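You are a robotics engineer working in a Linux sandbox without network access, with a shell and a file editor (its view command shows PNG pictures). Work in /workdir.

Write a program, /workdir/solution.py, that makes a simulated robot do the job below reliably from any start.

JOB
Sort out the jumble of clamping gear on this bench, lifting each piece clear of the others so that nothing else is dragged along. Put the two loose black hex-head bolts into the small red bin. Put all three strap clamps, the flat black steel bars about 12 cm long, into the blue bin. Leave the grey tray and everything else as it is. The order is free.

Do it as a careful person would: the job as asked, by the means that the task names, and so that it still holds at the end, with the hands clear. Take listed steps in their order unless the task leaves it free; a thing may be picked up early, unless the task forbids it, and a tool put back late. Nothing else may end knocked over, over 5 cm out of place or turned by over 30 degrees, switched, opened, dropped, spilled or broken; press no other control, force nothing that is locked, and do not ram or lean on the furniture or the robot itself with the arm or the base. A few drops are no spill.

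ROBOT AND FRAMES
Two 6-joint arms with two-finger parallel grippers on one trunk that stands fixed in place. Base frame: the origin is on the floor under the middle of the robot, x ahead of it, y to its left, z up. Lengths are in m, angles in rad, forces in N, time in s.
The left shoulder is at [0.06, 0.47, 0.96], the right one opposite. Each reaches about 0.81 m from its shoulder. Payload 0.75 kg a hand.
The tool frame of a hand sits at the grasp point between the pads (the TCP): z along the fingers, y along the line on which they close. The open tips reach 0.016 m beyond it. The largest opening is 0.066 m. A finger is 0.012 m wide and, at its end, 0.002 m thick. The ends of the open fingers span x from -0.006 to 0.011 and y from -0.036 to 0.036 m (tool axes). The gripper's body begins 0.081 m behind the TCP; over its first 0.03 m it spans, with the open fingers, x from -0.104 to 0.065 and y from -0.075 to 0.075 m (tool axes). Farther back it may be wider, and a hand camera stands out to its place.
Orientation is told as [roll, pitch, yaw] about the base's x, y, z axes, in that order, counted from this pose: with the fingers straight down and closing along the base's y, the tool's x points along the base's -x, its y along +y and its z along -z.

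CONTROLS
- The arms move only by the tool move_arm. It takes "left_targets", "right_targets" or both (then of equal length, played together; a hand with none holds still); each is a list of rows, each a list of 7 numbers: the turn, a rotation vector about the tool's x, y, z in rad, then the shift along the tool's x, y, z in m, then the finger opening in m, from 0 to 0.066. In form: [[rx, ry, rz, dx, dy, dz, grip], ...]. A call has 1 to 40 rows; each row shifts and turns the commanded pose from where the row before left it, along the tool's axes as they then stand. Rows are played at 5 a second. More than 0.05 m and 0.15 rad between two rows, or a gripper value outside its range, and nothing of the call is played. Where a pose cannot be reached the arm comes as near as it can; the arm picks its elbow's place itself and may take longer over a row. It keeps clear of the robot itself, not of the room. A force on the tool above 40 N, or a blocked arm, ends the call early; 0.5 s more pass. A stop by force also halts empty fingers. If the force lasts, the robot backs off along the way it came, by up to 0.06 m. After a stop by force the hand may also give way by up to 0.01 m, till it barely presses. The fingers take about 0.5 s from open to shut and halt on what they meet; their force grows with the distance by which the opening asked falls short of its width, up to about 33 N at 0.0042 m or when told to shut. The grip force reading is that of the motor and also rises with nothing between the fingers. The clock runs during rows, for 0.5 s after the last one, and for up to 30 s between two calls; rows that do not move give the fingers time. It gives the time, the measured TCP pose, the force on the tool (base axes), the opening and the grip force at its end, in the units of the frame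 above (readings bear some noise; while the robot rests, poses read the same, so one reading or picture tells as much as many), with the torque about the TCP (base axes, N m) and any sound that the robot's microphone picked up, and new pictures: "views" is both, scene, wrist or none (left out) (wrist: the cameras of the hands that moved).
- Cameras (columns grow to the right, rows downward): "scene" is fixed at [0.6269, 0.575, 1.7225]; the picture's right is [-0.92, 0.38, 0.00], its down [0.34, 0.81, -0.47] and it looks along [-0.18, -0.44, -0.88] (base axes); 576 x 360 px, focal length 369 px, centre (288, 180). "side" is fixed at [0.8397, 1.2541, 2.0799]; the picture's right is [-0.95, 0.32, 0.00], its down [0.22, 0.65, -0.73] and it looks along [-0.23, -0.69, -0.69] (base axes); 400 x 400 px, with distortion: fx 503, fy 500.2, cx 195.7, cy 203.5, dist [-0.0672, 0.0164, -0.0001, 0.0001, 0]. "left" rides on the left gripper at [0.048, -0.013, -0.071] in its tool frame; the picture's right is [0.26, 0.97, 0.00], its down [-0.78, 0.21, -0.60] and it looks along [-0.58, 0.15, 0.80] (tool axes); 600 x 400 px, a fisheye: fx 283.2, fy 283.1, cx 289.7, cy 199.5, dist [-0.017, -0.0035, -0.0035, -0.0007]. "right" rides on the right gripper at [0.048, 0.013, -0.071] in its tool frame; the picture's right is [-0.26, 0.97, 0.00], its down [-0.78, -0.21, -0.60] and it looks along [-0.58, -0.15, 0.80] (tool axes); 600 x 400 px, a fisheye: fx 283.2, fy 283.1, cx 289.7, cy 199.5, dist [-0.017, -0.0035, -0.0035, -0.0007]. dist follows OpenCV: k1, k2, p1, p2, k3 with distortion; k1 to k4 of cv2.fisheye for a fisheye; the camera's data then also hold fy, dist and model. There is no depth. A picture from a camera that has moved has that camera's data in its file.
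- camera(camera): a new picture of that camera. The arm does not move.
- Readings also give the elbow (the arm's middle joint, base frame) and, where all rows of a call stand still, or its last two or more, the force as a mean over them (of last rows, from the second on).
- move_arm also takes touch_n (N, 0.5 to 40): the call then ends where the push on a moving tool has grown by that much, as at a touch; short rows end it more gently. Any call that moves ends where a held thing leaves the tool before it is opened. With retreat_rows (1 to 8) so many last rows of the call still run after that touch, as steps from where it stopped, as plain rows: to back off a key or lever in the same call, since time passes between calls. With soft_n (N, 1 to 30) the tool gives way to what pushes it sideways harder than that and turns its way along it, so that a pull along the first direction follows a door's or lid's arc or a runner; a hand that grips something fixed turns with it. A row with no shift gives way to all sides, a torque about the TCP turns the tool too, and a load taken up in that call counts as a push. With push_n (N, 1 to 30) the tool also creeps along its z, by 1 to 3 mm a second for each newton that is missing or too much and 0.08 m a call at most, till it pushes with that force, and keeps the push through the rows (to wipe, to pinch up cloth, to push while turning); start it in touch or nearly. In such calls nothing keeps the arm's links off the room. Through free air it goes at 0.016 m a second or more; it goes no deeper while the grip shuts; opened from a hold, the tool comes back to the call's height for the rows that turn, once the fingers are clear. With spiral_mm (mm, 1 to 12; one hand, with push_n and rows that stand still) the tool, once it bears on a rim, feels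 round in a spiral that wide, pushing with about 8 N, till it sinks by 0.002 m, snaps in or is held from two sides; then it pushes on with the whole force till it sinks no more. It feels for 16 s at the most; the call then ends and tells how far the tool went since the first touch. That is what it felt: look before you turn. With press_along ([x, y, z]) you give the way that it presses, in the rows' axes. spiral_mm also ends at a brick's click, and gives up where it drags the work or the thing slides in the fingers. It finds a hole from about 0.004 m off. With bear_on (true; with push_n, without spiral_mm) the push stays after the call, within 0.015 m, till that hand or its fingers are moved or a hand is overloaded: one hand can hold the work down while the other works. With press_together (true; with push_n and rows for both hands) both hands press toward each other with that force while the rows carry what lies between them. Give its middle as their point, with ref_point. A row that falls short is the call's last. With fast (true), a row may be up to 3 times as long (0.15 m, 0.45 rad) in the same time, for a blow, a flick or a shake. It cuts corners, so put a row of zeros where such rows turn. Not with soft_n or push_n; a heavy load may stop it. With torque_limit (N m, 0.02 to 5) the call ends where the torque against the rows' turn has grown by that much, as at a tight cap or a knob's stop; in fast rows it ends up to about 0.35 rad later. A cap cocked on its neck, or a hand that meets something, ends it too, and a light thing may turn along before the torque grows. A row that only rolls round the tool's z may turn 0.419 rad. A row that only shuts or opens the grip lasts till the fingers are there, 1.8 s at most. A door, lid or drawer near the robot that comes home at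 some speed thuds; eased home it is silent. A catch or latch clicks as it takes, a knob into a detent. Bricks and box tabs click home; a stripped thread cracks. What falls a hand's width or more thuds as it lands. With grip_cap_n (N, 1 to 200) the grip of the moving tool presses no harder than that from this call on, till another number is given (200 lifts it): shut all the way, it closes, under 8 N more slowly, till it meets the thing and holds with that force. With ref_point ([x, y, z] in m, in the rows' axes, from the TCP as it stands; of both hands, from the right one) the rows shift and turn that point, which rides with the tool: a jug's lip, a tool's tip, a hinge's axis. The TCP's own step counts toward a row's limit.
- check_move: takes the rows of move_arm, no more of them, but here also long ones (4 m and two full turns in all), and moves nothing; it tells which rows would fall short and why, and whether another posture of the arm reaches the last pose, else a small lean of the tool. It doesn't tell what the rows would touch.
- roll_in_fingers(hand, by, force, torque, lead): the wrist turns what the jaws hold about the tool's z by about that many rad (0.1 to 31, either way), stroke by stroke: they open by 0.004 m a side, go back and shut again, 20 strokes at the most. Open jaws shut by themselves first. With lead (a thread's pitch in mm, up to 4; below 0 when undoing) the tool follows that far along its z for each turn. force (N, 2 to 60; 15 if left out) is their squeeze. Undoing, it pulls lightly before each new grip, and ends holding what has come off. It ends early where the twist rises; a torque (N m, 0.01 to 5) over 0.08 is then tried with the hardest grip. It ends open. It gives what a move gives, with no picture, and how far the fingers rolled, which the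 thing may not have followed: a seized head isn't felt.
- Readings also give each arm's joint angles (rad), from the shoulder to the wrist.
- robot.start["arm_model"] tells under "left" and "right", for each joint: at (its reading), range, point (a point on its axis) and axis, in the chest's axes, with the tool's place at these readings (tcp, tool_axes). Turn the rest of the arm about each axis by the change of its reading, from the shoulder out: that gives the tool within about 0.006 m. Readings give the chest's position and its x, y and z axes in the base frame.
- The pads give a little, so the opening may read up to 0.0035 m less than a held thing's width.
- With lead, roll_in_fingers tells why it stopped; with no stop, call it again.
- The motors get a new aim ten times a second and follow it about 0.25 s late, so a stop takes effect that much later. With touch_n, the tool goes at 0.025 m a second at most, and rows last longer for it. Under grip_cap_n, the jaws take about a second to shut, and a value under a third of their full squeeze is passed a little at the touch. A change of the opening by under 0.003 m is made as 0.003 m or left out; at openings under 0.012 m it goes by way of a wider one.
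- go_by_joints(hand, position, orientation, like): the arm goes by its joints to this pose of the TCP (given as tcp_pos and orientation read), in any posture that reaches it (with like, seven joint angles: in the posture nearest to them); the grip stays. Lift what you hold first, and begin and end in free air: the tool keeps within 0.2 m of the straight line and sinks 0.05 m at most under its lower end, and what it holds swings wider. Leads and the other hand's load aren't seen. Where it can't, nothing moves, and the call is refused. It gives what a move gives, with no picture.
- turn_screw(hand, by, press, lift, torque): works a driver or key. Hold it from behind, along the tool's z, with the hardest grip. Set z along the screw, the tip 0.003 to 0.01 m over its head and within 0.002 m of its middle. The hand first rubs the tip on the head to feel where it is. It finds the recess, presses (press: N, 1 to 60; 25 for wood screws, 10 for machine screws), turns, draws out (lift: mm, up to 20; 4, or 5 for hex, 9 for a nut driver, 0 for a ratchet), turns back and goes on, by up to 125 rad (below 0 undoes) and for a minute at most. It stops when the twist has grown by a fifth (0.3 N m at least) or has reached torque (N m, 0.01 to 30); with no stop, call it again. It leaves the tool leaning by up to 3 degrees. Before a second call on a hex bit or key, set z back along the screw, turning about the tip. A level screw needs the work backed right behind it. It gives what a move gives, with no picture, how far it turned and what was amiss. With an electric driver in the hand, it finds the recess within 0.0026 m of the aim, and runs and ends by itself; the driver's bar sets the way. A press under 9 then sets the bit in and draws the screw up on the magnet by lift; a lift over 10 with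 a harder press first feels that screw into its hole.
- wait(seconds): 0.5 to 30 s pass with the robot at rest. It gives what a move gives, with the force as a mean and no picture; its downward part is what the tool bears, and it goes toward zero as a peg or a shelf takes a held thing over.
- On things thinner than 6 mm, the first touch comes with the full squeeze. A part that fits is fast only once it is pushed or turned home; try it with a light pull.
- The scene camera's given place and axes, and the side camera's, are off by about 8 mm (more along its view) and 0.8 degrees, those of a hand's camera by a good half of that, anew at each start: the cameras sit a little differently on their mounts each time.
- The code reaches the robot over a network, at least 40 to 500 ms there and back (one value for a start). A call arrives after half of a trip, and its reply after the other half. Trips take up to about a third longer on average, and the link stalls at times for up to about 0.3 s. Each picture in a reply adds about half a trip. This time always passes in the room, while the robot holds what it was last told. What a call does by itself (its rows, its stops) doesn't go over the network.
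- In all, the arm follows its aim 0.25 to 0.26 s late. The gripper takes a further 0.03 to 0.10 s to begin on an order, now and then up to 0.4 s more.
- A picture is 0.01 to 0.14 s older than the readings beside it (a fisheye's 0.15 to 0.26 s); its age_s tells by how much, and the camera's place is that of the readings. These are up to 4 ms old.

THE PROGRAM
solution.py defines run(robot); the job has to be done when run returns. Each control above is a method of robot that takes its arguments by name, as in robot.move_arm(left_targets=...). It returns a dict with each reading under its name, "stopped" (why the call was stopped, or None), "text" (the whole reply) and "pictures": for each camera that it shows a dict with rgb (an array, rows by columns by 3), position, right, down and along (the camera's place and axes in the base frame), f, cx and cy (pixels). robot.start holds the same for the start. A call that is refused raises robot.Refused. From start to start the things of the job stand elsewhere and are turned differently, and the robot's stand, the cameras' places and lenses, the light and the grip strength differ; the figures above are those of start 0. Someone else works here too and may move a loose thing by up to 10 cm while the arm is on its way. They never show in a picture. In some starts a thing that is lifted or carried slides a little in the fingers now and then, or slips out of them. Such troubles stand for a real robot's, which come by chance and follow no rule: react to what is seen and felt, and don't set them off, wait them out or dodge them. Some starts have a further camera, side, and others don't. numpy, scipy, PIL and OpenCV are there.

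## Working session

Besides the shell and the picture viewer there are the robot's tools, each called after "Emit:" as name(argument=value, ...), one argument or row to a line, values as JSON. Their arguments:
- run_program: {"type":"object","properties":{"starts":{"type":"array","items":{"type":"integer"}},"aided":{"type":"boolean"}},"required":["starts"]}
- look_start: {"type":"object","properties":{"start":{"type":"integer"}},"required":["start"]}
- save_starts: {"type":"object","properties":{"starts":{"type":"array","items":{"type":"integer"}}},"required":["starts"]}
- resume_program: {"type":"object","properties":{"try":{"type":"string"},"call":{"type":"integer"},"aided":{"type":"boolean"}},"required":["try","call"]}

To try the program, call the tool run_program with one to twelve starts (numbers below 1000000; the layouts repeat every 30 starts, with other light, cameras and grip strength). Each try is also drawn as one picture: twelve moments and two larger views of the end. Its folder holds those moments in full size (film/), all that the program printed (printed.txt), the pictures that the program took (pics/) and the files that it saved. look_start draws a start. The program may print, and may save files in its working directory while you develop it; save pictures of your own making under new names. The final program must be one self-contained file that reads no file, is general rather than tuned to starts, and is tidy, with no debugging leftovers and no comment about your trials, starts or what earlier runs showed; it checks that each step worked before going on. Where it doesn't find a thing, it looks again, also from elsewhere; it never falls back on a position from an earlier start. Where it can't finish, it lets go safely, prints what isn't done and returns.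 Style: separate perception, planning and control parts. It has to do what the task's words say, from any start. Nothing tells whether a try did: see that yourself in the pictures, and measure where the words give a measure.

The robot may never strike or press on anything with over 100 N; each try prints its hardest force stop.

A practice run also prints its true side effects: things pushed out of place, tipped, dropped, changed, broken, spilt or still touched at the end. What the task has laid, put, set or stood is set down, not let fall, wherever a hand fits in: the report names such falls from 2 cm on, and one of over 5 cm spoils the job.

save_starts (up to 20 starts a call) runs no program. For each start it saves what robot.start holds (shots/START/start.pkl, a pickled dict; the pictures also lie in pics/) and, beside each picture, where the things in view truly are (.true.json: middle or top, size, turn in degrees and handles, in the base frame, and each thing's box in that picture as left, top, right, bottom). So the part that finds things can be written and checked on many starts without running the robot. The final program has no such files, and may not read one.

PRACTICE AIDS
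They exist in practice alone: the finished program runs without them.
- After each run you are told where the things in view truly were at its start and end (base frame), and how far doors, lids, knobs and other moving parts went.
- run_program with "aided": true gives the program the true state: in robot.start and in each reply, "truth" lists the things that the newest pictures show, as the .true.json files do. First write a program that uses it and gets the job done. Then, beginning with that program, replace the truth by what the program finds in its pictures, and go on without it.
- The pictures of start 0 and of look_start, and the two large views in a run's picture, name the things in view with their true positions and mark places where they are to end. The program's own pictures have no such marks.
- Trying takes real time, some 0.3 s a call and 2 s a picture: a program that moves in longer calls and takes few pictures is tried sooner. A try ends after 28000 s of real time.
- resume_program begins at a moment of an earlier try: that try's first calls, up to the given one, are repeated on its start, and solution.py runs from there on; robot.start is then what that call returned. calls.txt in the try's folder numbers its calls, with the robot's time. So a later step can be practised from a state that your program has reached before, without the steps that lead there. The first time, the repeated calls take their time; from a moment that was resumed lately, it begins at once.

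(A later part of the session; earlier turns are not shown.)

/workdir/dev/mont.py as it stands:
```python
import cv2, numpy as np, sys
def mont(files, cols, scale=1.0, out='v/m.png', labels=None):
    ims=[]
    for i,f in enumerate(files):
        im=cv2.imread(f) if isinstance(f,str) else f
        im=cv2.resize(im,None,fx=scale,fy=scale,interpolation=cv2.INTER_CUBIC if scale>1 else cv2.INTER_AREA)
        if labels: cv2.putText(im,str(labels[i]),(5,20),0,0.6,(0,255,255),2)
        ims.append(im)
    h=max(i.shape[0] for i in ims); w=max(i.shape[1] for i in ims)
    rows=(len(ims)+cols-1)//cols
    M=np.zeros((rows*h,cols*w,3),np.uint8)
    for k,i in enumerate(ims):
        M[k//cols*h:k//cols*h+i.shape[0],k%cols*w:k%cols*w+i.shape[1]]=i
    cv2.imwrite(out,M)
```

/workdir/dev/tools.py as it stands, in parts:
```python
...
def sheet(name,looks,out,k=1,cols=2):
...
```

```bash
cd /workdir && grep -v '^    [lr] c' runs/031_start208/out.txt | cut -c1-230 | sed -n 1,130p
```

```text
FIXTURES ['[ 488 -137  776] -119', '[403  -4 776] 89', '[630 187 776] 32', '[ 387 -263  776] 115'] 16s
FACE [405 -13 776]
  look 0 c3 [353  30 918] [ 1 10 -1 -5 33 54] tray:0.85 red :0.82 1.5s
FACE [405 -13 776]
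  look 1 c5 [427  37 924] [  0  10   0 -16  44  49] tray:0.80 red :0.71 2.0s
      cand 2 0.64 [373  29 797] 89; 0.55 [375  29 796] 86; 0.50 [374  34 797] -91; 0.42 [424  83 796] -1
      cand 2 0.71 [376 -74 790] -120; 0.67 [434 -68 790] -71; 0.58 [437 -77 790] -70; 0.53 [371 -81 790] -118
PLACE b4 [376 -74 790] -120
      cand 2 0.64 [373  29 797] 89; 0.50 [374  34 796] -91; 0.49 [377  29 796] 84; 0.42 [381  35 789] -91 z[ 0. -1.  0.]
      cand 2 0.66 [434 -68 790] -70; 0.58 [437 -76 790] -70; 0.50 [440 -81 790] -74; 0.50 [435 -68 790] -64
PLACE b3 [434 -68 790] -70
      cand 2 0.64 [373  29 797] 89; 0.53 [376  28 796] 86; 0.50 [374  34 797] -91; 0.42 [381  34 789] -91 z[ 0. -1.  0.]
PLACE s2 [373  29 797] 89
      cand 2 0.54 [436  27 796] 90
PLACE s1 [436  27 796] 90
      cand 2 
FACE [405 -13 776]
  look 2 c7 [370 113 949] [  1  10  -1 -22  46  53] tray:0.86 blue:0.76 2.0s
      cand 3 
      cand 3 0.35 [334  60 799] -98 z[-0.19  0.98  0.08]; 0.34 [332  58 798] -92 z[-0.21 -0.98 -0.05]
      cand 3 0.33 [328  52 811] 89 z[0.22 0.02 0.98]
      cand 3 0.32 [333 -49 814] -88 z[-0.42 -0.91 -0.05]
      cand 3 0.34 [335 -56 806] 92 z[ 0.39  0.92 -0.05]; 0.32 [338 -61 810] 84 z[ 0.47 -0.88  0.03]; 0.28 [372  96 820] -3 z[ 0.38 -0.93 -0.  ]; 0.25 [374  99 815] -11 z[0.45 0.07 0.89]
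FACE [405 -13 776]
  look 3 c10 [356 -73 921] [  2  -2  -1 -21  64 -54] tray:0.89 red :0.83 s2:0.88 b3:0.71 b4:0.74 1.9s
      cand 4 0.33 [325  54 801] 88; 0.29 [324  59 794] -90
      cand 4 0.34 [334  57 802] -90 z[-0.11 -0.99  0.02]
      cand 4 0.36 [326  51 807] 90 z[0.12 0.09 0.99]; 0.32 [375  97 808] -2 z[ 0.11 -0.99 -0.06]; 0.27 [324  56 812] -91 z[0.26 0.01 0.96]; 0.25 [324  58 804] -91 z[ 0.17 -0.05  0.98]
      cand 4 0.31 [323  56 829] 89 z[-0.41 -0.05  0.91]; 0.31 [333  54 825] 88 z[-0.35  0.94 -0.01]; 0.25 [323  55 822] 90 z[-0.44 -0.04  0.9 ]; 0.24 [370  93 828] 164 z[-0.44 -0.07  0.9 ]
      cand 4 0.30 [430  95 820] -171 z[0.42 0.01 0.91]; 0.29 [373  96 819] -3 z[ 0.34 -0.93 -0.11]; 0.28 [372  97 823] -6 z[ 0.42  0.91 -0.07]; 0.27 [325  58 818] -91 z[0.39 0.   0.92]
FACE [402  -5 776]
  look 4 c12 [344 -54 923] [  3  -3  -1 -20  60 -53] tray:0.88 red :0.71 s1:0.84 s2:0.78 b3:0.83 b4:0.76 2.1s
FACE [402  -5 776]
  look 5 c14 [ 388 -155  940] [ -1   2   0   6  86 -21] tapp:0.70 tray:0.73 b4:0.85 1.7s
      cand 5 0.45 [376 104 796] -2; 0.41 [376  99 796] 0; 0.37 [376 108 796] 2
FACE [402  -5 776]
  look 6 c16 [279 -89 943] [ 10  -6   4  -7  48 -76] tapp:0.57 tray:0.79 red :0.69 2.0s
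      cand 5 0.47 [424 104 794] -179; 0.45 [424 102 799] -178; 0.42 [376 102 798] -3
      cand 5 
      cand 5 
      cand 5 0.34 [512 -15 824] 56 z[-0.45  0.06  0.89]
      cand 5 0.36 [444  67 820] -133 z[0.42 0.01 0.91]; 0.31 [325  58 820] -91 z[ 0.38 -0.    0.92]
FACE [402  -5 776]
  look 7 c19 [395  63 921] [  1  10   0 -13  42  50] tray:0.80 blue:0.71 s1:0.59 s2:0.60 1.7s
      cand 5 0.51 [425 107 796] 179; 0.50 [420 106 796] 0; 0.45 [432 104 792] -174
      cand 5 
      cand 5 
      cand 5 0.35 [444  63 814] 50 z[-0.42  0.9  -0.05]; 0.32 [514 -14 823] 57 z[-0.43 -0.03  0.9 ]
      cand 5 
TAKE s1 [436  28 796] 90 cost 0.4 [44 21  0] lean [ 0.42 -0.12]
      cand 1 0.53 [406  44 789] -92 z[-0.  1.  0.]; 0.50 [464  38 789] -90 z[ 0. -1. -0.]; 0.49 [456  34 796] 89; 0.44 [456  33 796] -90
  look 8 c21 [436  34 878] [  1   9   1 -13  52  49] tray:0.77 s1:0.42 s2:0.59 b3:0.84 b4:0.88 3.9s
      cand 1 0.53 [407  47 789] -91 z[-0.  1.  0.]; 0.52 [465  41 789] -90 z[-0. -1. -0.]; 0.48 [457  34 797] 89; 0.48 [465  36 788] 89 z[-0.  1.  0.]
  look 9 c23 [435  34 850] [  2  10   0 -12  53  50] tray:0.83 s1:0.46 s2:0.71 b4:0.88 3.6s
LOSE s1
DELIVER blue bin
  look 10 c27 [433  33 856] [  1  10   0 -11  53  51] tray:0.83 s2:0.78 b4:0.86 1.9s
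      carry 9.6 to [579 151 797] 113
  look 11 c29 [463 124 958] [ 0  9  1 -6 48 37] tray:0.82 1.6s
      carry 17.7 to [587 202 797] -166
  STOP 30 the strap clamp slipped out [-0.6   0.92  0.69 -0.05  1.94 -0.55] dq [  53    0  164  539 -458 4697]
SETBACK the strap clamp slipped out
FACE [429 214 776]
  look 12 c33 [396 218 933] [ -1   8   1 -13  29  54] tray:0.87 blue:0.78 1.4s
FACE [429 214 776]
  look 13 c35 [451 236 933] [  0   7   0 -20  35  53] tray:0.70 blue:0.68 1.4s
      cand 2 0.59 [438 211 796] 3; 0.52 [441 212 796] -176; 0.50 [438 213 796] 0; 0.46 [443 208 788] 176 z[-0.  1.  0.]
PLACE s1 [438 211 796] 3
      cand 2 0.36 [380 141 797] 0; 0.32 [455 142 796] -170
TAKE s2 [373  28 797] 89 cost 0.4 [44 21  0] lean [0.42 0.12]
      cand 1 0.55 [397  45 789] -91 z[ 0. -1.  0.]; 0.50 [391  39 796] 89; 0.43 [391  37 796] -91; 0.41 [384  38 796] 98
  look 14 c37 [375  34 880] [-1  7  3 12 35 46] tray:0.74 s2:0.49 3.6s
  look 15 c39 [376  35 849] [ 0  7  3 10 39 46] tray:0.76 s2:0.63 1.3s
LOSE s2
DELIVER blue bin
  look 16 c43 [374  35 856] [ 0  7  2  9 39 47] tray:0.81 1.7s
      carry 14.4 to [580 152 797] 142
  look 17 c45 [502  89 916] [-1  7  3  1 49 43] tray:0.75 blue:0.83 1.7s
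      carry 16.1 to [614 173 797] 122
  look 18 c47 [577 156 910] [ -1   6   1 -11  52  42] tray:0.59 blue:0.82 1.9s
      carry 19.4 to [580 151 797] 122
PLACE s2 [583 149 796] 123
  look 19 c57 [575 159 917] [ -1   6   1 -13  51  41] tray:0.57 blue:0.87 s2:0.62 1.3s
TAKE s1 [438 211 796] 1 cost 0.2 [44 21  0] lean [ 0.43 -0.  ]
  look 20 c60 [434 215 878] [  0  11  -1 -16  36  65] tray:0.83 blue:0.80 s1:0.70 s2:0.58 1.3s
  look 21 c62 [432 211 850] [  0  11  -1 -14  34  68] tray:0.79 s1:0.65 1.2s
LOSE s1
DELIVER blue bin
  look 22 c66 [430 218 859] [ -1  10   0 -12  35  62]  1.6s
      carry 6.9 to [634 232 801] 42
  look 23 c68 [577 197 901] [ -1  11  -1 -23  27  61] blue:0.81 1.6s
      carry 3.9 to [634 232 801] 42
PLACE s1 [639 232 796] 42
  look 24 c77 [581 197 906] [  1  11  -2 -30  25  52] blue:0.81 s1:0.64 s2:0.67 1.5s
TAKE b4 [375 -75 790] -121 cost 2.4 [27 14  0] lean [0.18 0.39]
  look 25 c81 [367 -81 882] [  7  -8   1   1  33 -78] tray:0.70 red :0.78 b3:0.89 b4:0.81 1.5s
  look 26 c83 [359 -74 839] [  7  -7   1   1  26 -80] tray:0.64 b3:0.90 b4:0.82 1.4s
LOSE b4
DELIVER red bin
  look 27 c87 [370 -82 848] [  7  -7   1   0  25 -82] b3:0.88 1.7s
      carry 2.3 to [ 384 -243  791] -174
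  look 28 c89 [ 392 -124  897] [  4  -7   0  -2  36 -74] b3:0.78 1.6s
      carry 2.5 to [ 385 -243  791] -174
  look 29 c91 [ 374 -238  887] [  1  -1   0 -15  52 -58] tray:0.79 red :0.85 b3:0.85 1.5s
      carry 0.8 to [ 385 -243  791] -174
PLACE b4 [ 386 -240  790] -174
  look 30 c100 [ 378 -245  888] [  1  -2  -1 -15  51 -54] tray:0.73 red :0.90 b4:0.77 1.5s
TAKE b3 [434 -68 790] -69 cost 2.4 [27 14  0] lean [0.18 0.39]
  look 31 c103 [438 -77 860] [  1  -1  -3 -12  60 -44] tray:0.80 b3:0.80 1.3s
  look 32 c105 [422 -85 838] [  2  -1  -3 -12  60 -44] b3:0.80 1.4s
LOSE b3
DELIVER red bin
  look 33 c109 [437 -78 848] [  2  -1  -3 -11  61 -43]  1.5s
      carry 3.0 to [ 389 -284  791] 5
  look 34 c111 [ 420 -155  918] [  1  -1  -3  -4  63 -46] red :0.83 1.5s
      carry 1.9 to [ 389 -284  791] 5
  look 35 c113 [ 396 -280  890] [  1   0   1  -5  63 -43] red :0.92 b4:0.83 1.7s
      carry 1.0 to [ 391 -283  794] 5
PLACE b3 [ 396 -280  790] 4
      cand 1 0.68 [ 390 -275  790] 3; 0.49 [ 380 -276  790] 3; 0.40 [ 403 -272  790] -168; 0.39 [ 408 -276  790] 178
LOSE b3
PLACE b3 [ 390 -275  790] 3
  look 36 c125 [ 398 -281  893] [  1   1   1  -5  66 -43] red :0.94 b3:0.86 b4:0.80 2.2s
FACE [405 -14 776]
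  look 37 c127 [349 -68 922] [  3  -4  -1 -18  55 -52] tray:0.86 red :0.80 1.4s
FACE [405 -14 776]
  look 38 c129 [ 388 -165  941] [ -1   2   0   6  83 -20] tapp:0.64 tray:0.71 1.6s
      cand 3 0.60 [424 105 797] 176; 0.60 [425 106 797] 178; 0.59 [419 105 796] 0
PLACE s0 [424 105 797] 176
TAKE s0 [424 106 797] 176 cost 4.3 [32  7 17] lean [ 0.51 -0.24]
```

```bash
cd /workdir && grep -v '^    [lr] c' runs/031_start208/out.txt | cut -c1-200 | sed -n 130,175p; export OMP_NUM_THREADS=1; cd dev && python3 -c "
from tools import *
sheet('031_start208',[8,9,39,40],'a208.png')
"
```

```text
TAKE s0 [424 106 797] 176 cost 4.3 [32  7 17] lean [ 0.51 -0.24]
      cand 1 0.57 [329  57 796] -89; 0.52 [332  57 797] -85; 0.47 [329  54 797] 95
LOSE s0
PLACE s0 [329  57 796] -89
  look 39 c133 [419 102 879] [  2  11  -1 -18  27  66] tray:0.79 s0:0.65 2.9s
SETBACK the strap clamp is not where it was seen before
TAKE s0 [326  57 797] -88 cost 4.3 [ 32   7 -17] lean [0.51 0.24]
      cand 1 0.38 [329  57 796] 90
LOSE s0
  look 40 c136 [330  63 881] [  1  10   0 -22  25  59] tray:0.80 2.4s
SETBACK the strap clamp is not where it was seen before
FACE [408 -12 776]
  look 41 c138 [357  30 917] [  2  11  -2 -12  29  53] tray:0.85 1.5s
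FACE [408 -12 776]
  look 42 c140 [430  38 927] [  1  10   0 -20  42  47] tray:0.83 red :0.74 1.7s
      cand 2 0.39 [332  58 796] -89
FACE [408 -12 776]
  look 43 c142 [372 111 950] [  2   9  -1 -22  42  47] tray:0.83 blue:0.77 1.8s
      cand 3 0.31 [329  54 798] 90
      cand 3 0.34 [327 -37 811] -89; 0.33 [334  56 801] -91 z[-0.2  -0.98 -0.03]; 0.30 [329  58 814] -92 z[-0.19 -0.04  0.98]
      cand 3 0.48 [421 105 798] 0; 0.34 [327 -36 812] 90 z[ 0.23 -0.07  0.97]; 0.34 [327  50 807] 88 z[0.17 0.09 0.98]; 0.28 [334  61 801] -89 z[ 0.08 -1.   -0.04]
      cand 3 0.33 [329 -53 813] -88 z[-0.36 -0.05  0.93]; 0.33 [326 -43 825] -88 z[-0.36  0.02  0.93]; 0.32 [336 -56 814] -85 z[-0.49 -0.87  0.  ]; 0.31 [330  50 818] -92 z[-0.41 -0.09  0.91]
      cand 3 0.35 [327 -38 817] 91 z[ 0.36 -0.01  0.93]; 0.35 [326 -39 821] 92 z[ 0.42 -0.06  0.9 ]; 0.34 [335 -56 811] 92 z[0.42 0.91 0.02]; 0.25 [328  55 819] -92 z[ 0.41 -0.06  0.91]
FACE [408 -12 776]
  look 44 c145 [364 -78 920] [  3  -4  -1 -18  60 -56] tray:0.90 red :0.85 1.5s
      cand 4 0.53 [420 105 797] -1; 0.50 [426 105 798] 178; 0.36 [326  59 799] -90; 0.32 [376 106 792] -3
PLACE s0 [420 105 797] -1
TAKE s0 [420 106 797] -1 cost 4.2 [32  7 17] lean [ 0.5 -0.2]
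      cand 1 0.57 [329  57 796] -89; 0.53 [333  58 797] -84; 0.50 [330  53 796] 94
LOSE s0
PLACE s0 [329  57 796] -89
  look 45 c149 [416 107 876] [  3  12  -2 -17  34  63] tray:0.77 s0:0.67 2.7s
SETBACK the strap clamp is not where it was seen before
TAKE s0 [327  57 796] -88 cost 3.9 [ 32   7 -17] lean [0.42 0.12]
      cand 1 0.38 [330  57 796] 90
LOSE s0
  look 46 c152 [330  63 879] [  2  11  -1 -19  32  57] tray:0.84 2.9s
SETBACK the strap clamp is not where it was seen before
FACE [409 -13 776]
  look 47 c154 [355  29 917] [  2  11  -2 -11  29  55] tray:0.84 1.3s
FACE [409 -13 776]
  look 48 c156 [430  38 925] [  1  10   0 -19  44  48] tray:0.83 red :0.73 1.5s
      cand 2 0.41 [331  58 796] -88; 0.33 [330  56 796] 92
FACE [409 -13 776]
  look 49 c158 [373 111 951] [  2   9  -1 -23  41  52] tray:0.84 blue:0.75 1.5s
      cand 3 0.39 [331  58 795] -89; 0.32 [328  56 799] 85; 0.27 [332  59 798] -90 z[-0.04 -1.    0.07]
```

```bash
cd /workdir && cat src/20_models.py src/30_view.py src/35_search.py
```

```text
# --------------------------------------------------------------------------------------
# Shapes of the things and of the hand
# --------------------------------------------------------------------------------------

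BENCH_TOP = 0.776
WALL = 0.0034  # from a bin's outline to its inner face
LIP = 0.0038  # how far its rim stands out
FLOOR = 0.0035
FULL_OPENING = 0.066
GRIP_POINT = np.array([0.003, 0.0, 0.009])  # the middle of the pads, in the tool's frame


def prism(profile, ys):
    """The corners of a profile in the x-z plane, drawn out along y."""
    return [(x, y, z) for x, z in profile for y in ys]


def ring(radius, count, phase=0.0):
    angles = phase + np.arange(count) * 2 * np.pi / count
    return radius * np.c_[np.cos(angles), np.sin(angles)]


def rectangle(half_x, half_y):
    """Each side's two ends and its outward normal, at height zero."""
    corners = np.array([(1, -1, 0), (1, 1, 0), (-1, 1, 0), (-1, -1, 0)]) * [half_x, half_y, 0]
    return [(a, b, unit(a + b)) for a, b in zip(corners, np.roll(corners, -1, 0))]


def bin_shape(length, width, height, tint):
    """An open box, with its origin under the middle of its floor.

    from_inside and from_outside are the box with the room on the other side of its walls filled.
    """
    x, y, top = length / 2, width / 2, height * UP
    solids, edges = [box((-x + WALL, x - WALL), (-y + WALL, y - WALL), (-0.002, 0.001))], []
    for (a, b, out), (c, d, _), (e, f, _) in zip(
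            *(rectangle(x - inset, y - inset) for inset in (-LIP, WALL, 0.001))):
        solids.append([c, d, e, f] + [corner + top for corner in (a, b, c, d)])
        back = unit(a - b)
        edges += [(a + top, b + top, UP, out), (c + top, d + top, UP, UP), (e, f, out, -UP),
                  (e, e + top, out, back), (c + FLOOR * UP, d + FLOOR * UP, -out, -out)]
    shape = Shape(solids, length / 22, tint, edges)
    shape.half, shape.height = np.array([x, y]), height
    shape.rank, shape.step, shape.yaw_range = CONTAINER, 0.008 + length / 20, (0, np.pi)
    shape.core = box((-0.88, 0.88), (-0.85, 0.85), (0.15, 0.9)) * (x, y, height)
    banks = [[corner + end for corner in (c, d, 2 * c, 2 * d) for end in (top, -top)]
             for c, d, _ in rectangle(x - WALL, y - WALL)]
    shape.from_inside = Shape(solids[:1] + banks, 0.1)
    shape.from_outside = Shape([shape.corners], 0.1)
    return shape


def beam_shape():
    """A tapping arm's white beam, along x, with its origin on the bench under its free end."""
    def column(*levels):
        return [(x - 0.6, y, z) for radius, z in levels for x, y in ring(radius, 12)]

    def body(part):
        return [(x, side * y, z) for x, y, top in part for side in (-1, 1) for z in (0.249, top)]

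    stations = [(-0.646, 0.012, 0.364), (-0.633, 0.033, 0.364), (-0.612, 0.046, 0.364),
                (-0.535, 0.046, 0.398), (-0.17, 0.046, 0.398), (-0.135, 0.043, 0.372),
                (-0.04, 0.04, 0.372), (-0.014, 0.028, 0.372), (-0.003, 0.01, 0.372)]
    solids = [body(stations[:6]), body(stations[5:]), column((0.07, 0.0), (0.07, 0.012)),
              column((0.041, 0.012), (0.028, 0.09)), column((0.021, 0.09), (0.021, 0.215))]
    edges = [(a, b, n, m) for corners in solids for a, b, n, m in Solid(corners).edges()
             if not (a[0] == b[0] == stations[5][0] or 0 < a[2] == b[2] < 0.24)]
    face = np.array([0.0, -1.0, 0.0])
    screen = prism([(-0.536, 0.293), (-0.332, 0.293), (-0.332, 0.396), (-0.536, 0.396)], [-0.048])
    edges += [(a, b, face, face) for a, b in zip(screen, np.roll(screen, -1, 0))]
    shape = Shape(solids, 0.02, "light", edges)
    shape.polarity, shape.play = np.digitize(shape.points[:, 2], (0.09, 0.24)) - 1, 0.002
    shape.core = box(np.linspace(-0.61, -0.05, 9), [0.0], [0.275])
    shape.yaw_range = (0.5 * np.pi, 1.5 * np.pi)  # its column stands at the back
    keep_out = [(x * 1.02 + 0.007, side * (y + 0.007), z)
                for x, y, _ in stations for side in (-1, 1) for z in (0.242, 0.8)]
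    shape.bulk, shape.margin = Shape([column((0.05, 0.0), (0.04, 0.24)), keep_out], 0.1), 0.027
    return shape


def chuck_shape():
    """The chuck and motor that hang from a tapping arm, with the origin at their lower end."""
    shape = Shape([[(x, y, z) for x, y in ring(0.045, 12) for z in (-0.02, 0.35)]], 0.1)
    shape.margin = 0.015
    return shape


def piece_shape(solids, spacing, attitudes):
    """A loose steel piece. Its waist is the part that the fingers take."""
    shape = Shape(solids, spacing, "steel")
    heights = FLOOR - 0.0005 - (attitudes[:, 2] @ shape.corners.T).min(1)
    shape.rank, shape.step = PIECE, spacing + 0.002
    shape.lies = make_pose(np.outer(heights, UP), attitudes)
    return shape


def clamp_shape():
    """A strap clamp standing on its straight edge, nose along x, about its centre of mass."""
    profile = np.array([(-0.062, 0.0), (0.062, 0.0), (0.062, 0.0222), (0.0335, 0.0338),
                        (-0.0195, 0.0396), (-0.062, 0.034)]) - (-0.0025, 0.0175)
    attitudes = about(0, np.array([0.0, 0.5, -0.5]) * np.pi)
    shape = piece_shape([prism(profile, (-0.0095, 0.0095))], 0.005, attitudes)
    shape.core = box(np.linspace(-0.05, 0.055, 4), [0.0], (-0.009, 0.006))
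    shape.waist, shape.heavy = box([0.0], (-0.01, 0.01), (-0.0175, 0.0203)), True
    return shape


def bolt_shape():
    """A hex-head bolt pointing along x, about its centre of mass."""
    head = [(x, y, z) for x in (-0.023, -0.013) for y, z in ring(0.0134, 6)]
    shank = [(x, y, z) for x in (-0.0135, 0.037) for y, z in ring(0.0075, 10)]
    shape = piece_shape([head, shank], 0.004, about(1, np.array([0.08, -np.pi / 2])))
    shape.core = np.vstack([box(np.linspace(-0.008, 0.032, 4), [0], [0]),
                            box([-0.018], (-0.008, 0.008), [0])])
    shape.waist, shape.heavy = box((-0.027, 0.037), (-0.0075, 0.0075), (-0.005, 0.005)), False
    return shape


def finger_shape(opening):
    """Both fingers in the tool's frame, as the hand's camera sees them."""
    solids, edges = [], []
    for side in (-1, 1):
        def at(*points):
            return (np.array(points) * 1e-3 + (0, opening / 2, 0)) * (1, side, 1)

        tip_top, tip_low, tip_back = (8.3, 0.1, 15.7), (-1.2, -0.3, 14.8), (7.8, 1.6, 17.1)
        knee, knee_back, heel = (18.4, 6.1, -38.6), (19, 24.8, -38), (-24.5, 6.2, -49.9)
        window = (2, 1.7, -2.2)
        face = (0, -side, -0.1)
        edges += [(*at(tip_top, tip_low), face, (0, 0, 1)),
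                  (*at(tip_low, heel), face, (-1, 0, 0.3)),
                  (*at(tip_back, knee_back), (1, 0, 0), (0, side, 0.4)),
                  (*at(tip_top, knee), face, face),
                  (*at(window, (10.6, 6.1, -45.5)), face, face),
                  (*at(window, (-17.2, 6.9, -56.3)), face, face)]
        shoulder = [(19, -39), (27, -47), (28, -55), (24, -62), (-28, -62), (-26, -50)]
        solids += [at(tip_top, tip_low, tip_back, knee, knee_back, heel, (-24, 28, -50)),
                   at(*prism(shoulder, (6, 31))),
                   at(*box((-28, 23), (7, 40), (-62, -90)))]
    return Shape(solids, 0.003, "dark", edges)


def hand_shape():
    """The rail, both cameras and the wrist, in the tool's frame."""
    camera = [(0.039, -0.077), (0.055, -0.066), (0.065, -0.081), (0.049, -0.093)]
    spare_camera = [(-0.04, -0.115), (-0.102, -0.095), (-0.112, -0.117), (-0.075, -0.135),
                    (-0.04, -0.13)]
    return Shape([box((-0.04, 0.02), (-0.06, 0.06), (-0.081, -0.125)),
                  prism(spare_camera, (-0.022, 0.022)),
                  prism(camera, (-0.024, 0.024)),
                  box((-0.03, 0.03), (-0.035, 0.035), (-0.125, -0.225))], 0.011)


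HAND = hand_shape()
FINGER = Shape([solid.corners for solid in finger_shape(0.0).solids[3:]], 0.009)
BEAM, CHUCK, CLAMP, BOLT = beam_shape(), chuck_shape(), clamp_shape(), bolt_shape()
TRAY = bin_shape(0.252, 0.182, 0.035, "grey")
RED_BIN = bin_shape(0.132, 0.102, 0.060, "red")
BLUE_BIN = bin_shape(0.212, 0.157, 0.072, "blue")

# The bench bears a pair of tapping arms. These are their other parts, in the first beam's frame.
BESIDE_BEAM = [(BEAM, make_pose((0.636, 0.266, 0.0), about(2, -0.165))),
               (CHUCK, make_pose((-0.005, -0.582, 0.459))),
               (CHUCK, make_pose((0.629, -0.299, 0.48)))]
# --------------------------------------------------------------------------------------
# Perception: pictures and edges
# --------------------------------------------------------------------------------------

DIRECTIONS = 12
FISHEYE_RADIUS = 298
END_ON = 0.94  # an edge that points at the eye more than this tells nothing


def sample(image, pixels):
    """The image's values at an array of (column, row) places."""
    flat = np.clip(pixels.reshape(-1, 2), -1e4, 1e4).astype(np.float32)
    padded = np.concatenate([flat, np.zeros((1024 - len(flat) % 1024, 2), np.float32)])
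    values = cv2.remap(image, padded.reshape(-1, 1024, 2), None, cv2.INTER_LINEAR,
                       borderMode=cv2.BORDER_REPLICATE)
    values = values.reshape(len(padded), *image.shape[2:])[:len(flat)]
    return values.reshape(pixels.shape[:-1] + image.shape[2:])


def colour_layers(rgb):
    """Brightness, blueness and redness as logarithms, so that contrast ignores exposure."""
    r, g, b = cv2.split(cv2.GaussianBlur(np.asarray(rgb, np.float32), (0, 0), 0.7) + 12)
    colour = np.dstack([np.log(2 * b / (r + g)), np.log(2 * r / (g + b))]) * 0.7
    return np.dstack([np.log((r + g + b) / 3), cv2.GaussianBlur(colour, (0, 0), 0.7)])


def tints_of(layers):
    """Measures of colour by which things stand out. Black steel is dark, or brown where lit."""
    brightness, blueness, redness = cv2.split(layers)
    coolness = cv2.GaussianBlur(blueness - redness, (0, 0), 1.2)
    return {"light": brightness, "dark": -brightness, "blue": 1.4 * blueness, "red": 1.4 * redness,
            "cool": coolness, "steel": -brightness - 5 * np.minimum(np.abs(coolness + 0.27), 0.38)}


def grain_of(layers, area):
    """For each pixel, the slope of the layers that mere noise gives."""
    level = np.exp(cv2.blur(layers[..., 0], (5, 5)))
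    slopes = cv2.blur(np.gradient(layers, axis=1), (1, 3))
    return np.percentile((np.linalg.norm(slopes, axis=2) * level)[area], 35) / level


def edge_distances(layers, grain, blur):
    """For each direction, how many pixels it is to an edge whose normal lies that way."""
    smooth = cv2.GaussianBlur(layers, (0, 0), blur)
    dx, dy = (cv2.Sobel(smooth, cv2.CV_32F, i, 1 - i) / 8 for i in (1, 0))
    strongest, gain = (dx ** 2 + dy ** 2).argmax(2)[..., None], 100 / np.maximum(grain, 0.01)
    dx, dy = (np.take_along_axis(d, strongest, 2)[..., 0] * gain for d in (dx, dy))
    edges = cv2.Canny(dx.astype(np.int16), dy.astype(np.int16), 130, 300, L2gradient=True) > 0
    way, maps = np.arctan2(dy, dx) / np.pi * DIRECTIONS, []
    for k in range(DIRECTIONS):
        off = np.abs((way - k + DIRECTIONS / 2) % DIRECTIONS - DIRECTIONS / 2)
        blank = ~(edges & (off < 1.1))
        maps.append(cv2.distanceTransform(blank.astype(np.uint8), cv2.DIST_L2, 3))
    return np.minimum(maps, 100.0)


class View:
    """One picture and its lens. Points are given in the camera's frame."""

    def __init__(self, picture):
        self.rgb = np.asarray(picture["rgb"], np.uint8)
        axes = np.array([picture["right"], picture["down"], picture["along"]], float).T
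        self.given_pose = make_pose(picture["position"], Rotation.from_matrix(axes).as_matrix())
        self.pose = self.given_pose
        self.focal = np.array([picture["f"], picture.get("fy", picture["f"])])
        self.centre = np.array([picture["cx"], picture["cy"]])
        self.fisheye = picture.get("model") == "fisheye"
        self.dist = np.asarray(picture.get("dist", np.zeros(5)), float)
        rows, columns = self.rgb.shape[:2]
        self.grid = np.dstack(np.meshgrid(np.arange(columns), np.arange(rows)))
        self.lens_area = np.zeros((rows, columns), bool)
        self.lens_area[3:-3, 3:-3] = True
        if self.fisheye:
            self.lens_area &= np.linalg.norm(self.grid - self.centre, axis=2) < FISHEYE_RADIUS
        self.clear = self.lens_area
        self.layers = colour_layers(self.rgb)
        self.grain = grain_of(self.layers, self.lens_area)
        self.edge_distances = edge_distances(self.layers, self.grain, 0.9 if self.fisheye else 0.4)
        self.tints = tints_of(self.layers)

    def pixels(self, points):
        k = self.dist
        if self.fisheye:
            off_axis = np.hypot(points[..., :1], points[..., 1:2]) + 1e-12
            angle = np.minimum(np.arctan2(off_axis, points[..., 2:]), 1.4)
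            s = angle ** 2
            bent = angle * (1 + s * (k[0] + s * (k[1] + s * (k[2] + s * k[3]))))
            return points[..., :2] * (bent / off_axis) * self.focal + self.centre
        plane = points[..., :2] / np.maximum(points[..., 2:], 1e-3)
        s = np.minimum((plane ** 2).sum(-1, keepdims=True), 1.0)
        return plane * (1 + s * (k[0] + s * (k[1] + s * k[4]))) * self.focal + self.centre

    def cells(self, pixels):
        rows, columns = self.clear.shape
        return (np.clip(pixels[..., 1] + 0.5, 0, rows - 1).astype(int),
                np.clip(pixels[..., 0] + 0.5, 0, columns - 1).astype(int))

    def shows(self, pixels):
        return self.clear[self.cells(pixels)]

    def cover(self, solids, pose, margin=0):
        """The pixels that solids cover, their pose being given in the camera's frame."""
        mask = np.zeros(self.clear.shape, np.uint8)
        steps = np.linspace(0, 1, 8, endpoint=False)[:, None]
        for solid in solids:
            faces = carry(pose, solid.corners)[solid.hull.simplices][:, :, None]
            rims = self.pixels(faces + (np.roll(faces, -1, 1) - faces) * steps)
            for rim in np.clip(rims, -3000, 3000).round().astype(np.int32):
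                cv2.fillPoly(mask, [rim.reshape(-1, 2)], 1)
        disc = cv2.getStructuringElement(cv2.MORPH_ELLIPSE, (2 * margin + 1,) * 2)
        return cv2.dilate(mask, disc) > 0

    def without(self, things):
        """The same view with the pixels of some things left out."""
        view = copy.copy(self)
        for thing in things:
            pose = inverse(self.pose) @ thing.pose
            view.clear = view.clear & ~self.cover(thing.shape.solids, pose, 2)
        return view

    def lines(self, points, tangents):
        """The pixels of edge points, and the edges' normals there."""
        pixels = self.pixels(points)
        return pixels, unit(self.pixels(points + 1e-3 * tangents) - pixels)[..., ::-1] * (-1, 1)

    def edge_gaps(self, pixels, normals):
        """How far it is from each pixel to an edge with that normal, and whether it is in view."""
        way = np.round(np.arctan2(normals[..., 1], normals[..., 0]) / np.pi * DIRECTIONS)
        cells = self.cells(pixels)
        return self.edge_distances[(way.astype(int) % DIRECTIONS, *cells)], self.clear[cells]


class Outline:
< truncated 69 characters >s in the way."""

    def __init__(self, view, shape, pose, others=()):
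        self.view, self.tint, self.play = view, shape.tint, shape.play
        eye = view.pose[:3, 3]
        sight = unit(shape.points - carry(inverse(pose), eye[None]))
        slants = [(face * sight).sum(1) for face in shape.faces]
        first, second = slants[0] < 0, slants[1] < 0
        border = first != second
        kept = border | (shape.sharp & (np.maximum(*slants) < -0.12))
        kept &= np.abs((shape.tangents * sight).sum(1)) < END_ON
        points, facing = carry(pose, shape.points), kept.sum()
        kept &= view.shows(view.pixels(carry(inverse(view.pose), points)))
        for other, at, grown in [(shape, pose, -7e-4)] + [(o.shape, o.pose, 1e-3) for o in others]:
            index = np.flatnonzero(kept)
            local = carry(inverse(at), np.vstack([eye, points[index]]))
            for solid in other.solids:
                kept[index[solid.hides(local[0], local[1:], grown)]] = False
        self.points, self.border = points[kept], border[kept]
        self.lengthwise = shape.lengthwise[kept]
        self.tinted = self.border & (shape.polarity[kept] > 0)
        self.share_in_view = kept.sum() / max(facing, 1)
        self.tangents = shape.tangents[kept] @ pose[:3, :3].T
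        outward = (shape.faces[0] + shape.faces[1])[kept] @ pose[:3, :3].T
        across = unit(np.cross(self.tangents, self.points - eye))
        self.across = across * np.where((across * outward).sum(1, keepdims=True) < 0, -1, 1)

    def match(self, reach):
        """Pairs each point with an edge of the picture some `reach` pixels from it at most."""
        view = self.view
        to_camera = inverse(view.pose)
        here, ahead, beside = (view.pixels(carry(to_camera, self.points + 1e-4 * step))
                               for step in (0.0, self.tangents, self.across))
        along = unit(ahead - here)
        normal = along[:, ::-1] * [1, -1]
        scale = ((beside - here) * normal).sum(1) / 1e-4
        normal *= np.sign(scale)[:, None]
        self.pixels, self.normal, self.scale = here, normal, np.abs(scale) + 1e-9

        steps = np.arange(-int(2.5 * reach) - 3, int(2.5 * reach) + 4)
        places = (here[:, None, None] + normal[:, None, None] * steps[:, None, None]
                  + along[:, None, None] * np.array([-1.5, 0, 1.5])[:, None])
        profile = sample(view.layers, places).mean(2)
        strength = np.linalg.norm(profile[:, :-2] - profile[:, 2:], axis=2) / 2
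        left, mid, right = strength[:, :-2], strength[:, 1:-1], strength[:, 2:]
        faint = np.maximum(sample(view.grain, here)[:, None] * 3, 0.012)
        peak = (mid >= left) & (mid > right) & (mid > faint)
        quality = peak * mid / (mid + 0.04)
        if self.tint in view.tints:
            tint = sample(view.tints[self.tint], places).mean(2)
            expected = tint[:, 1:-3] - tint[:, 3:-1] > 0.5 * mid
            quality *= np.where(expected | ~self.tinted[:, None], 1.0, 0.3)
        sharpness = np.maximum(2 * mid - left - right, 1e-9)
        offsets = steps[2:-2] + peak * 0.5 * (right - left) / sharpness
        best = np.arange(len(here)), (quality * bell(offsets, reach)).argmax(1)
        self.offsets, self.quality = offsets[best], quality[best]
        self.weights = (self.quality / (1 + (self.offsets / reach) ** 2) ** 2
                        / ((0.8 * reach / self.scale) ** 2 + 0.001 ** 2))
        return self

    def equations(self, origin):
        """How each point crosses its edge as the shape is nudged about origin."""
        return np.hstack([self.across, np.cross(self.points - origin, self.across)])

    def hits(self):
        """For each point, from 0 to 1, how well the picture bears it out."""
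        near = bell(self.offsets, 0.9 + self.play * self.scale)
        return near * np.minimum(self.quality / 0.45, 1.0)


def support(outlines, unseen):
    """From 0 to 1, how well pictures bear a shape out. Its sides and its ends count alike."""
    hits, lengthwise, border = np.hstack([(o.hits(), o.lengthwise, o.border) for o in outlines])
    weights = np.array([lengthwise, 1 - lengthwise]) * (0.4 + 0.6 * border)
    return np.mean((weights @ hits + 3 * unseen) / (weights.sum(1) + 3))


def fit_pose(views, shape, pose, spread, others=(), reaches=(5, 3, 2, 1.5, 1.5)):
    """Pulls one shape onto the pictures' edges; spread is its doubt in the six ways to move."""
    start = pose
    stiffness = np.diag(np.asarray(spread, float) ** -2)
    for reach in reaches:
        firmness, pull = stiffness, -stiffness @ twist_between(start, pose)
        for view in views:
            outline = Outline(view, shape, pose, others).match(reach)
            rows = outline.equations(pose[:3, 3])
            weighted = rows.T * outline.weights
            firmness = firmness + weighted @ rows
            pull += weighted @ (outline.offsets / outline.scale)
        pose = nudged(pose, np.linalg.solve(firmness, pull))
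    return pose
# --------------------------------------------------------------------------------------
# Perception: searching pictures for a shape
# --------------------------------------------------------------------------------------

WORK_AREA = make_pose((0.53, 0.0, BENCH_TOP))
WORK_HALF = (0.33, 0.55)


def tint_map(view, tint, pixels_per_metre):
    """For each pixel, from 0 to 1, how well its colour suits a shape."""
    tints = view.tints
    vivid = np.maximum(tints["blue"], tints["red"])
    if tint == "steel":
        window = np.ones((int(0.07 * pixels_per_metre) | 1,) * 2, np.uint8)
        darkness = cv2.morphologyEx(tints[tint], cv2.MORPH_TOPHAT, window)
        return darkness * np.clip(6 - 10 * vivid, 0, 2.5)
    if tint == "light":
        lightness = tints[tint] - np.median(tints[tint][view.lens_area])
        return 0.6 + lightness / 0.4 - 5 * (vivid - 0.15).clip(0)
    if tint == "grey":
        window = (int(0.25 * pixels_per_metre) | 1,) * 2
        coolness = np.where(vivid < 0.25, tints["cool"], np.median(tints["cool"]))
        measure = 0.3 + (coolness - cv2.blur(coolness, window)) / 0.06
    else:
        measure = (tints[tint] - 0.3) / 0.28
    return np.clip(measure, 0, 1)


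def resting_poses(shape, spots, slant):
    """Every way in which a shape can rest at the spots, in turns that move its ends by a step."""
    yaws = np.arange(*shape.yaw_range, shape.step / shape.radius)
    places = make_pose(spots[:, None] * (1, 1, 0) + BENCH_TOP * UP, about(2, yaws))
    lies = make_pose(axes=about(1, slant)) @ shape.lies
    lies[:, 2, 3] += lowest(shape.lies, shape.corners) - lowest(lies, shape.corners)
    poses = (places[:, :, None] @ lies).reshape(-1, 4, 4)
    ends = carry(poses, shape.ends)
    return poses[(np.abs(ends[..., :2] - WORK_AREA[:2, 3]) < np.add(WORK_HALF, 0.2)).all((1, 2))]


def spots_around(pose, half, step):
    xs, ys = (np.linspace(-h, h, int(2 * h / step) + 2) for h in half)
    ys, xs, zs = combinations(ys, xs, [0.0])
    return carry(pose, np.c_[xs, ys, zs])


def overlaps(shape, pose, thing):
    """Whether a shape would reach into a thing. Only a piece can lie inside a container."""
    pose = inverse(thing.pose) @ pose
    if shape.rank == PIECE:
        inner = np.linspace(0, shape.corners - 0.004 * np.sign(shape.corners), 25).reshape(-1, 3)
        return thing.shape.distance(carry(pose, inner), 0.001).min() < 0
    return (shape.rank == thing.shape.rank
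            and thing.shape.envelope.distance(carry(pose, shape.points)).min() < -0.015)


class Search:
    """Finds the pose at which a shape agrees best with some views, among known things."""

    def __init__(self, views, shape, near, others):
        self.shape, self.others = shape, others
        covering = [thing for thing in others if thing.shape.rank <= shape.rank]
        self.views = [view.without(covering) for view in views]
        self.scales = [view.focal[0] / np.linalg.norm(view.pose[:3, 3] - near) for view in views]
        self.tints = [tint_map(view, shape.tint, scale) for view, scale in zip(views, self.scales)]
        self.random = np.random.default_rng(0)
        self.order = self.random.permutation(len(shape.points))

    def colour_scores(self, poses):
        points, total, count = carry(poses, self.shape.core), 0.4, 1.0
        for view, tint in zip(self.views, self.tints):
            cells = view.cells(view.pixels(carry(inverse(view.pose), points.reshape(-1, 3))))
            shown = view.clear[cells].reshape(len(poses), -1)
            total += np.clip(tint[cells].reshape(shown.shape), 0, shown).sum(1)
            count += shown.sum(1)
        return total / count

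    def outlines(self, view, poses, chosen):
        """Which of the chosen edge points show at each pose, and where in the picture.

        sides tells whether an edge's normal points out of the shape (1), into it (-1) or neither.
        """
        shape = self.shape
        points, tangents = shape.points[chosen], shape.tangents[chosen]
        eyes = np.einsum("ni,nij->nj", view.pose[:3, 3] - poses[:, :3, 3], poses[:, :3, :3])
        first, second = (eyes @ face[chosen].T > (face[chosen] * points).sum(1)
                         for face in shape.faces)
        kept = (first != second) | (first & shape.sharp[chosen])
        kept &= np.abs(unit(eyes) @ tangents.T) < END_ON
        to_camera = inverse(view.pose) @ poses
        turned = tangents @ to_camera[:, :3, :3].swapaxes(1, 2)
        pixels, normals = view.lines(carry(to_camera, points)[kept], turned[kept])
        sides = ((first * 1.0 - second) * shape.polarity[chosen])[kept]
        return kept, pixels, normals, sides

    def outline_scores(self, poses, tolerance, samples=130):
        """How near edges lie to the outlines, and how well the colour falls off across them."""
        chosen, sums = self.order[:samples], np.zeros((4, 2 * len(poses)))
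        groups = 2 * np.arange(len(poses))[:, None] + self.shape.lengthwise[chosen]
        for view, tint, scale in zip(self.views, self.tints, self.scales):
            kept, pixels, normals, sides = self.outlines(view, poses, chosen)
            gaps, shown = view.edge_gaps(pixels, normals)
            width = max(tolerance * scale, 1.2)
            outward = normals * sides[:, None] * (width + 1.5)
            blurred = cv2.blur(tint, (int(width),) * 2)
            fall = blurred[view.cells(pixels - outward)] - blurred[view.cells(pixels + outward)]
            counts = np.where(shown, 1.0, 0.2)
            terms = (shown * bell(gaps, width), shown * fall.clip(-0.5, 1),
                     counts, counts * sides ** 2)
            sums += [np.bincount(groups[kept], term, sums.shape[1]) for term in terms]
        return (sums[:2] / (sums[2:] + 2)).reshape(2, -1, 2).mean(2)

    def distinct(self, poses, scores, count):
        """The best poses, leaving out those that are much like a better one."""
        order = np.argsort(-scores)[:2500]
        marks, kept = carry(poses[order], np.array([self.shape.low, self.shape.high])), []
        while len(order) and len(kept) < count:
            kept.append(order[0])
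            apart = np.abs(marks - marks[0]).max((1, 2)) > 1.2 * self.shape.step
            order, marks = order[apart], marks[apart]
        return poses[kept]

    def rough_scores(self, poses, tolerance, samples):
        return np.concatenate([
            self.outline_scores(part, tolerance, samples).sum(0) * (0.4 + self.colour_scores(part))
            for part in np.array_split(poses, len(poses) // 3000 + 1)])

    def narrow_down(self, poses, count, tilting):
        """From poses that lie a step apart to a few that fit closely."""
        colours, step = self.colour_scores(poses), self.shape.step
        poses = poses[np.argsort(-colours)[:(colours > 0.5).sum() + 1]]
        if len(poses) > 8000:
            poses = poses[np.argsort(self.rough_scores(poses, 0.6 * step, 45))[-5000:]]
        angle = 0.8 / self.shape.radius
        scatter = np.array([1, 1, 1, angle, angle, angle] if tilting else [1, 1, 0, 0, 0, angle])
        for share, surplus in ((0.6, 10), (0.35, 4), (0.2, 2), (0.13, 1), (0.1, 1)):
            scores = self.rough_scores(poses, share * step, int(110 / share))
            best = self.distinct(poses, scores, surplus * count)
            twists = self.random.normal(size=(len(best), 35, 6)) * scatter * 0.7 * share * step
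            poses = np.concatenate([best, nudged(best[:, None], twists).reshape(-1, 4, 4)])
        return best

    def judge(self, pose):
        """How well the views bear a pose out, and the largest share of the shape that one shows."""
        outlines = [Outline(view, self.shape, pose, self.others).match(1.5) for view in self.views]
        edges, contrast = self.outline_scores(pose[None], 0.001 + self.shape.play)[:, 0]
        score = 0.5 * support(outlines, 0.3) + 0.25 * edges + 0.25 * contrast
        score *= min(0.4 + self.colour_scores(pose[None])[0], 1)
        return score, max(outline.share_in_view for outline in outlines)

    def candidates(self, spots, tilting=False, slant=0.0):
        """Scores and poses at which the shape may rest near the spots, best first."""
        shape, found = self.shape, []
        spread = (spread_of if tilting else level_spread)(0.004, 0.06)
        reaches = (4, 2.5, 1.5) if all(view.fisheye for view in self.views) else (2.5, 2, 1.5)
        for pose in self.narrow_down(resting_poses(shape, spots, slant), 8, tilting):
            pose = fit_pose(self.views, shape, pose, spread, self.others, reaches)
            score, share = self.judge(pose)
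            if share > 0.35 and not any(overlaps(shape, pose, other) for other in self.others):
                found.append((score, pose))
        return sorted(found, key=lambda candidate: -candidate[0])


def find_in_fingers(view, shape, pose, down):
    """Where a held piece has slid or swung to. All is given in the tool's frame."""
    down, sideways = unit(down * (1, 0, 1)), (0, 1, 0)

    def unlikeliness(poses):
        ways = carry(poses, shape.ends) - carry(pose, shape.ends)
        return 4 * np.linalg.norm(ways, axis=-1).mean(-1) + 20 * (-ways.mean(-2) @ down).clip(0)

    *slides, swings = combinations(np.linspace(0, 0.018, 10), np.linspace(-0.006, 0.006, 5),
                                   (-0.001, 0, 0.001), np.linspace(-0.5, 0.5, 17))
    pivots = GRIP_POINT + np.transpose(slides) @ [down, np.cross(down, sideways), sideways]
    poses = make_pose(pivots, about(1, swings)) @ make_pose(-GRIP_POINT) @ pose
    scores = Search([view], shape, pose[:3, 3], []).outline_scores(poses, 0.001, 260)[0]
    guesses = [pose, *poses[np.argsort(unlikeliness(poses) - scores)[:40:5]]]
    spread = (0.003, 0.001, 0.003, 0.02, 0.04, 0.02)
    fits = [fit_pose([view], shape, guess, spread, reaches=(4, 2, 1.5)) for guess in guesses]
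    supports = [support([Outline(view, shape, fit).match(1.5)], 0.3) for fit in fits]
    return fits[np.argmax(supports - unlikeliness(np.array(fits)))]
```

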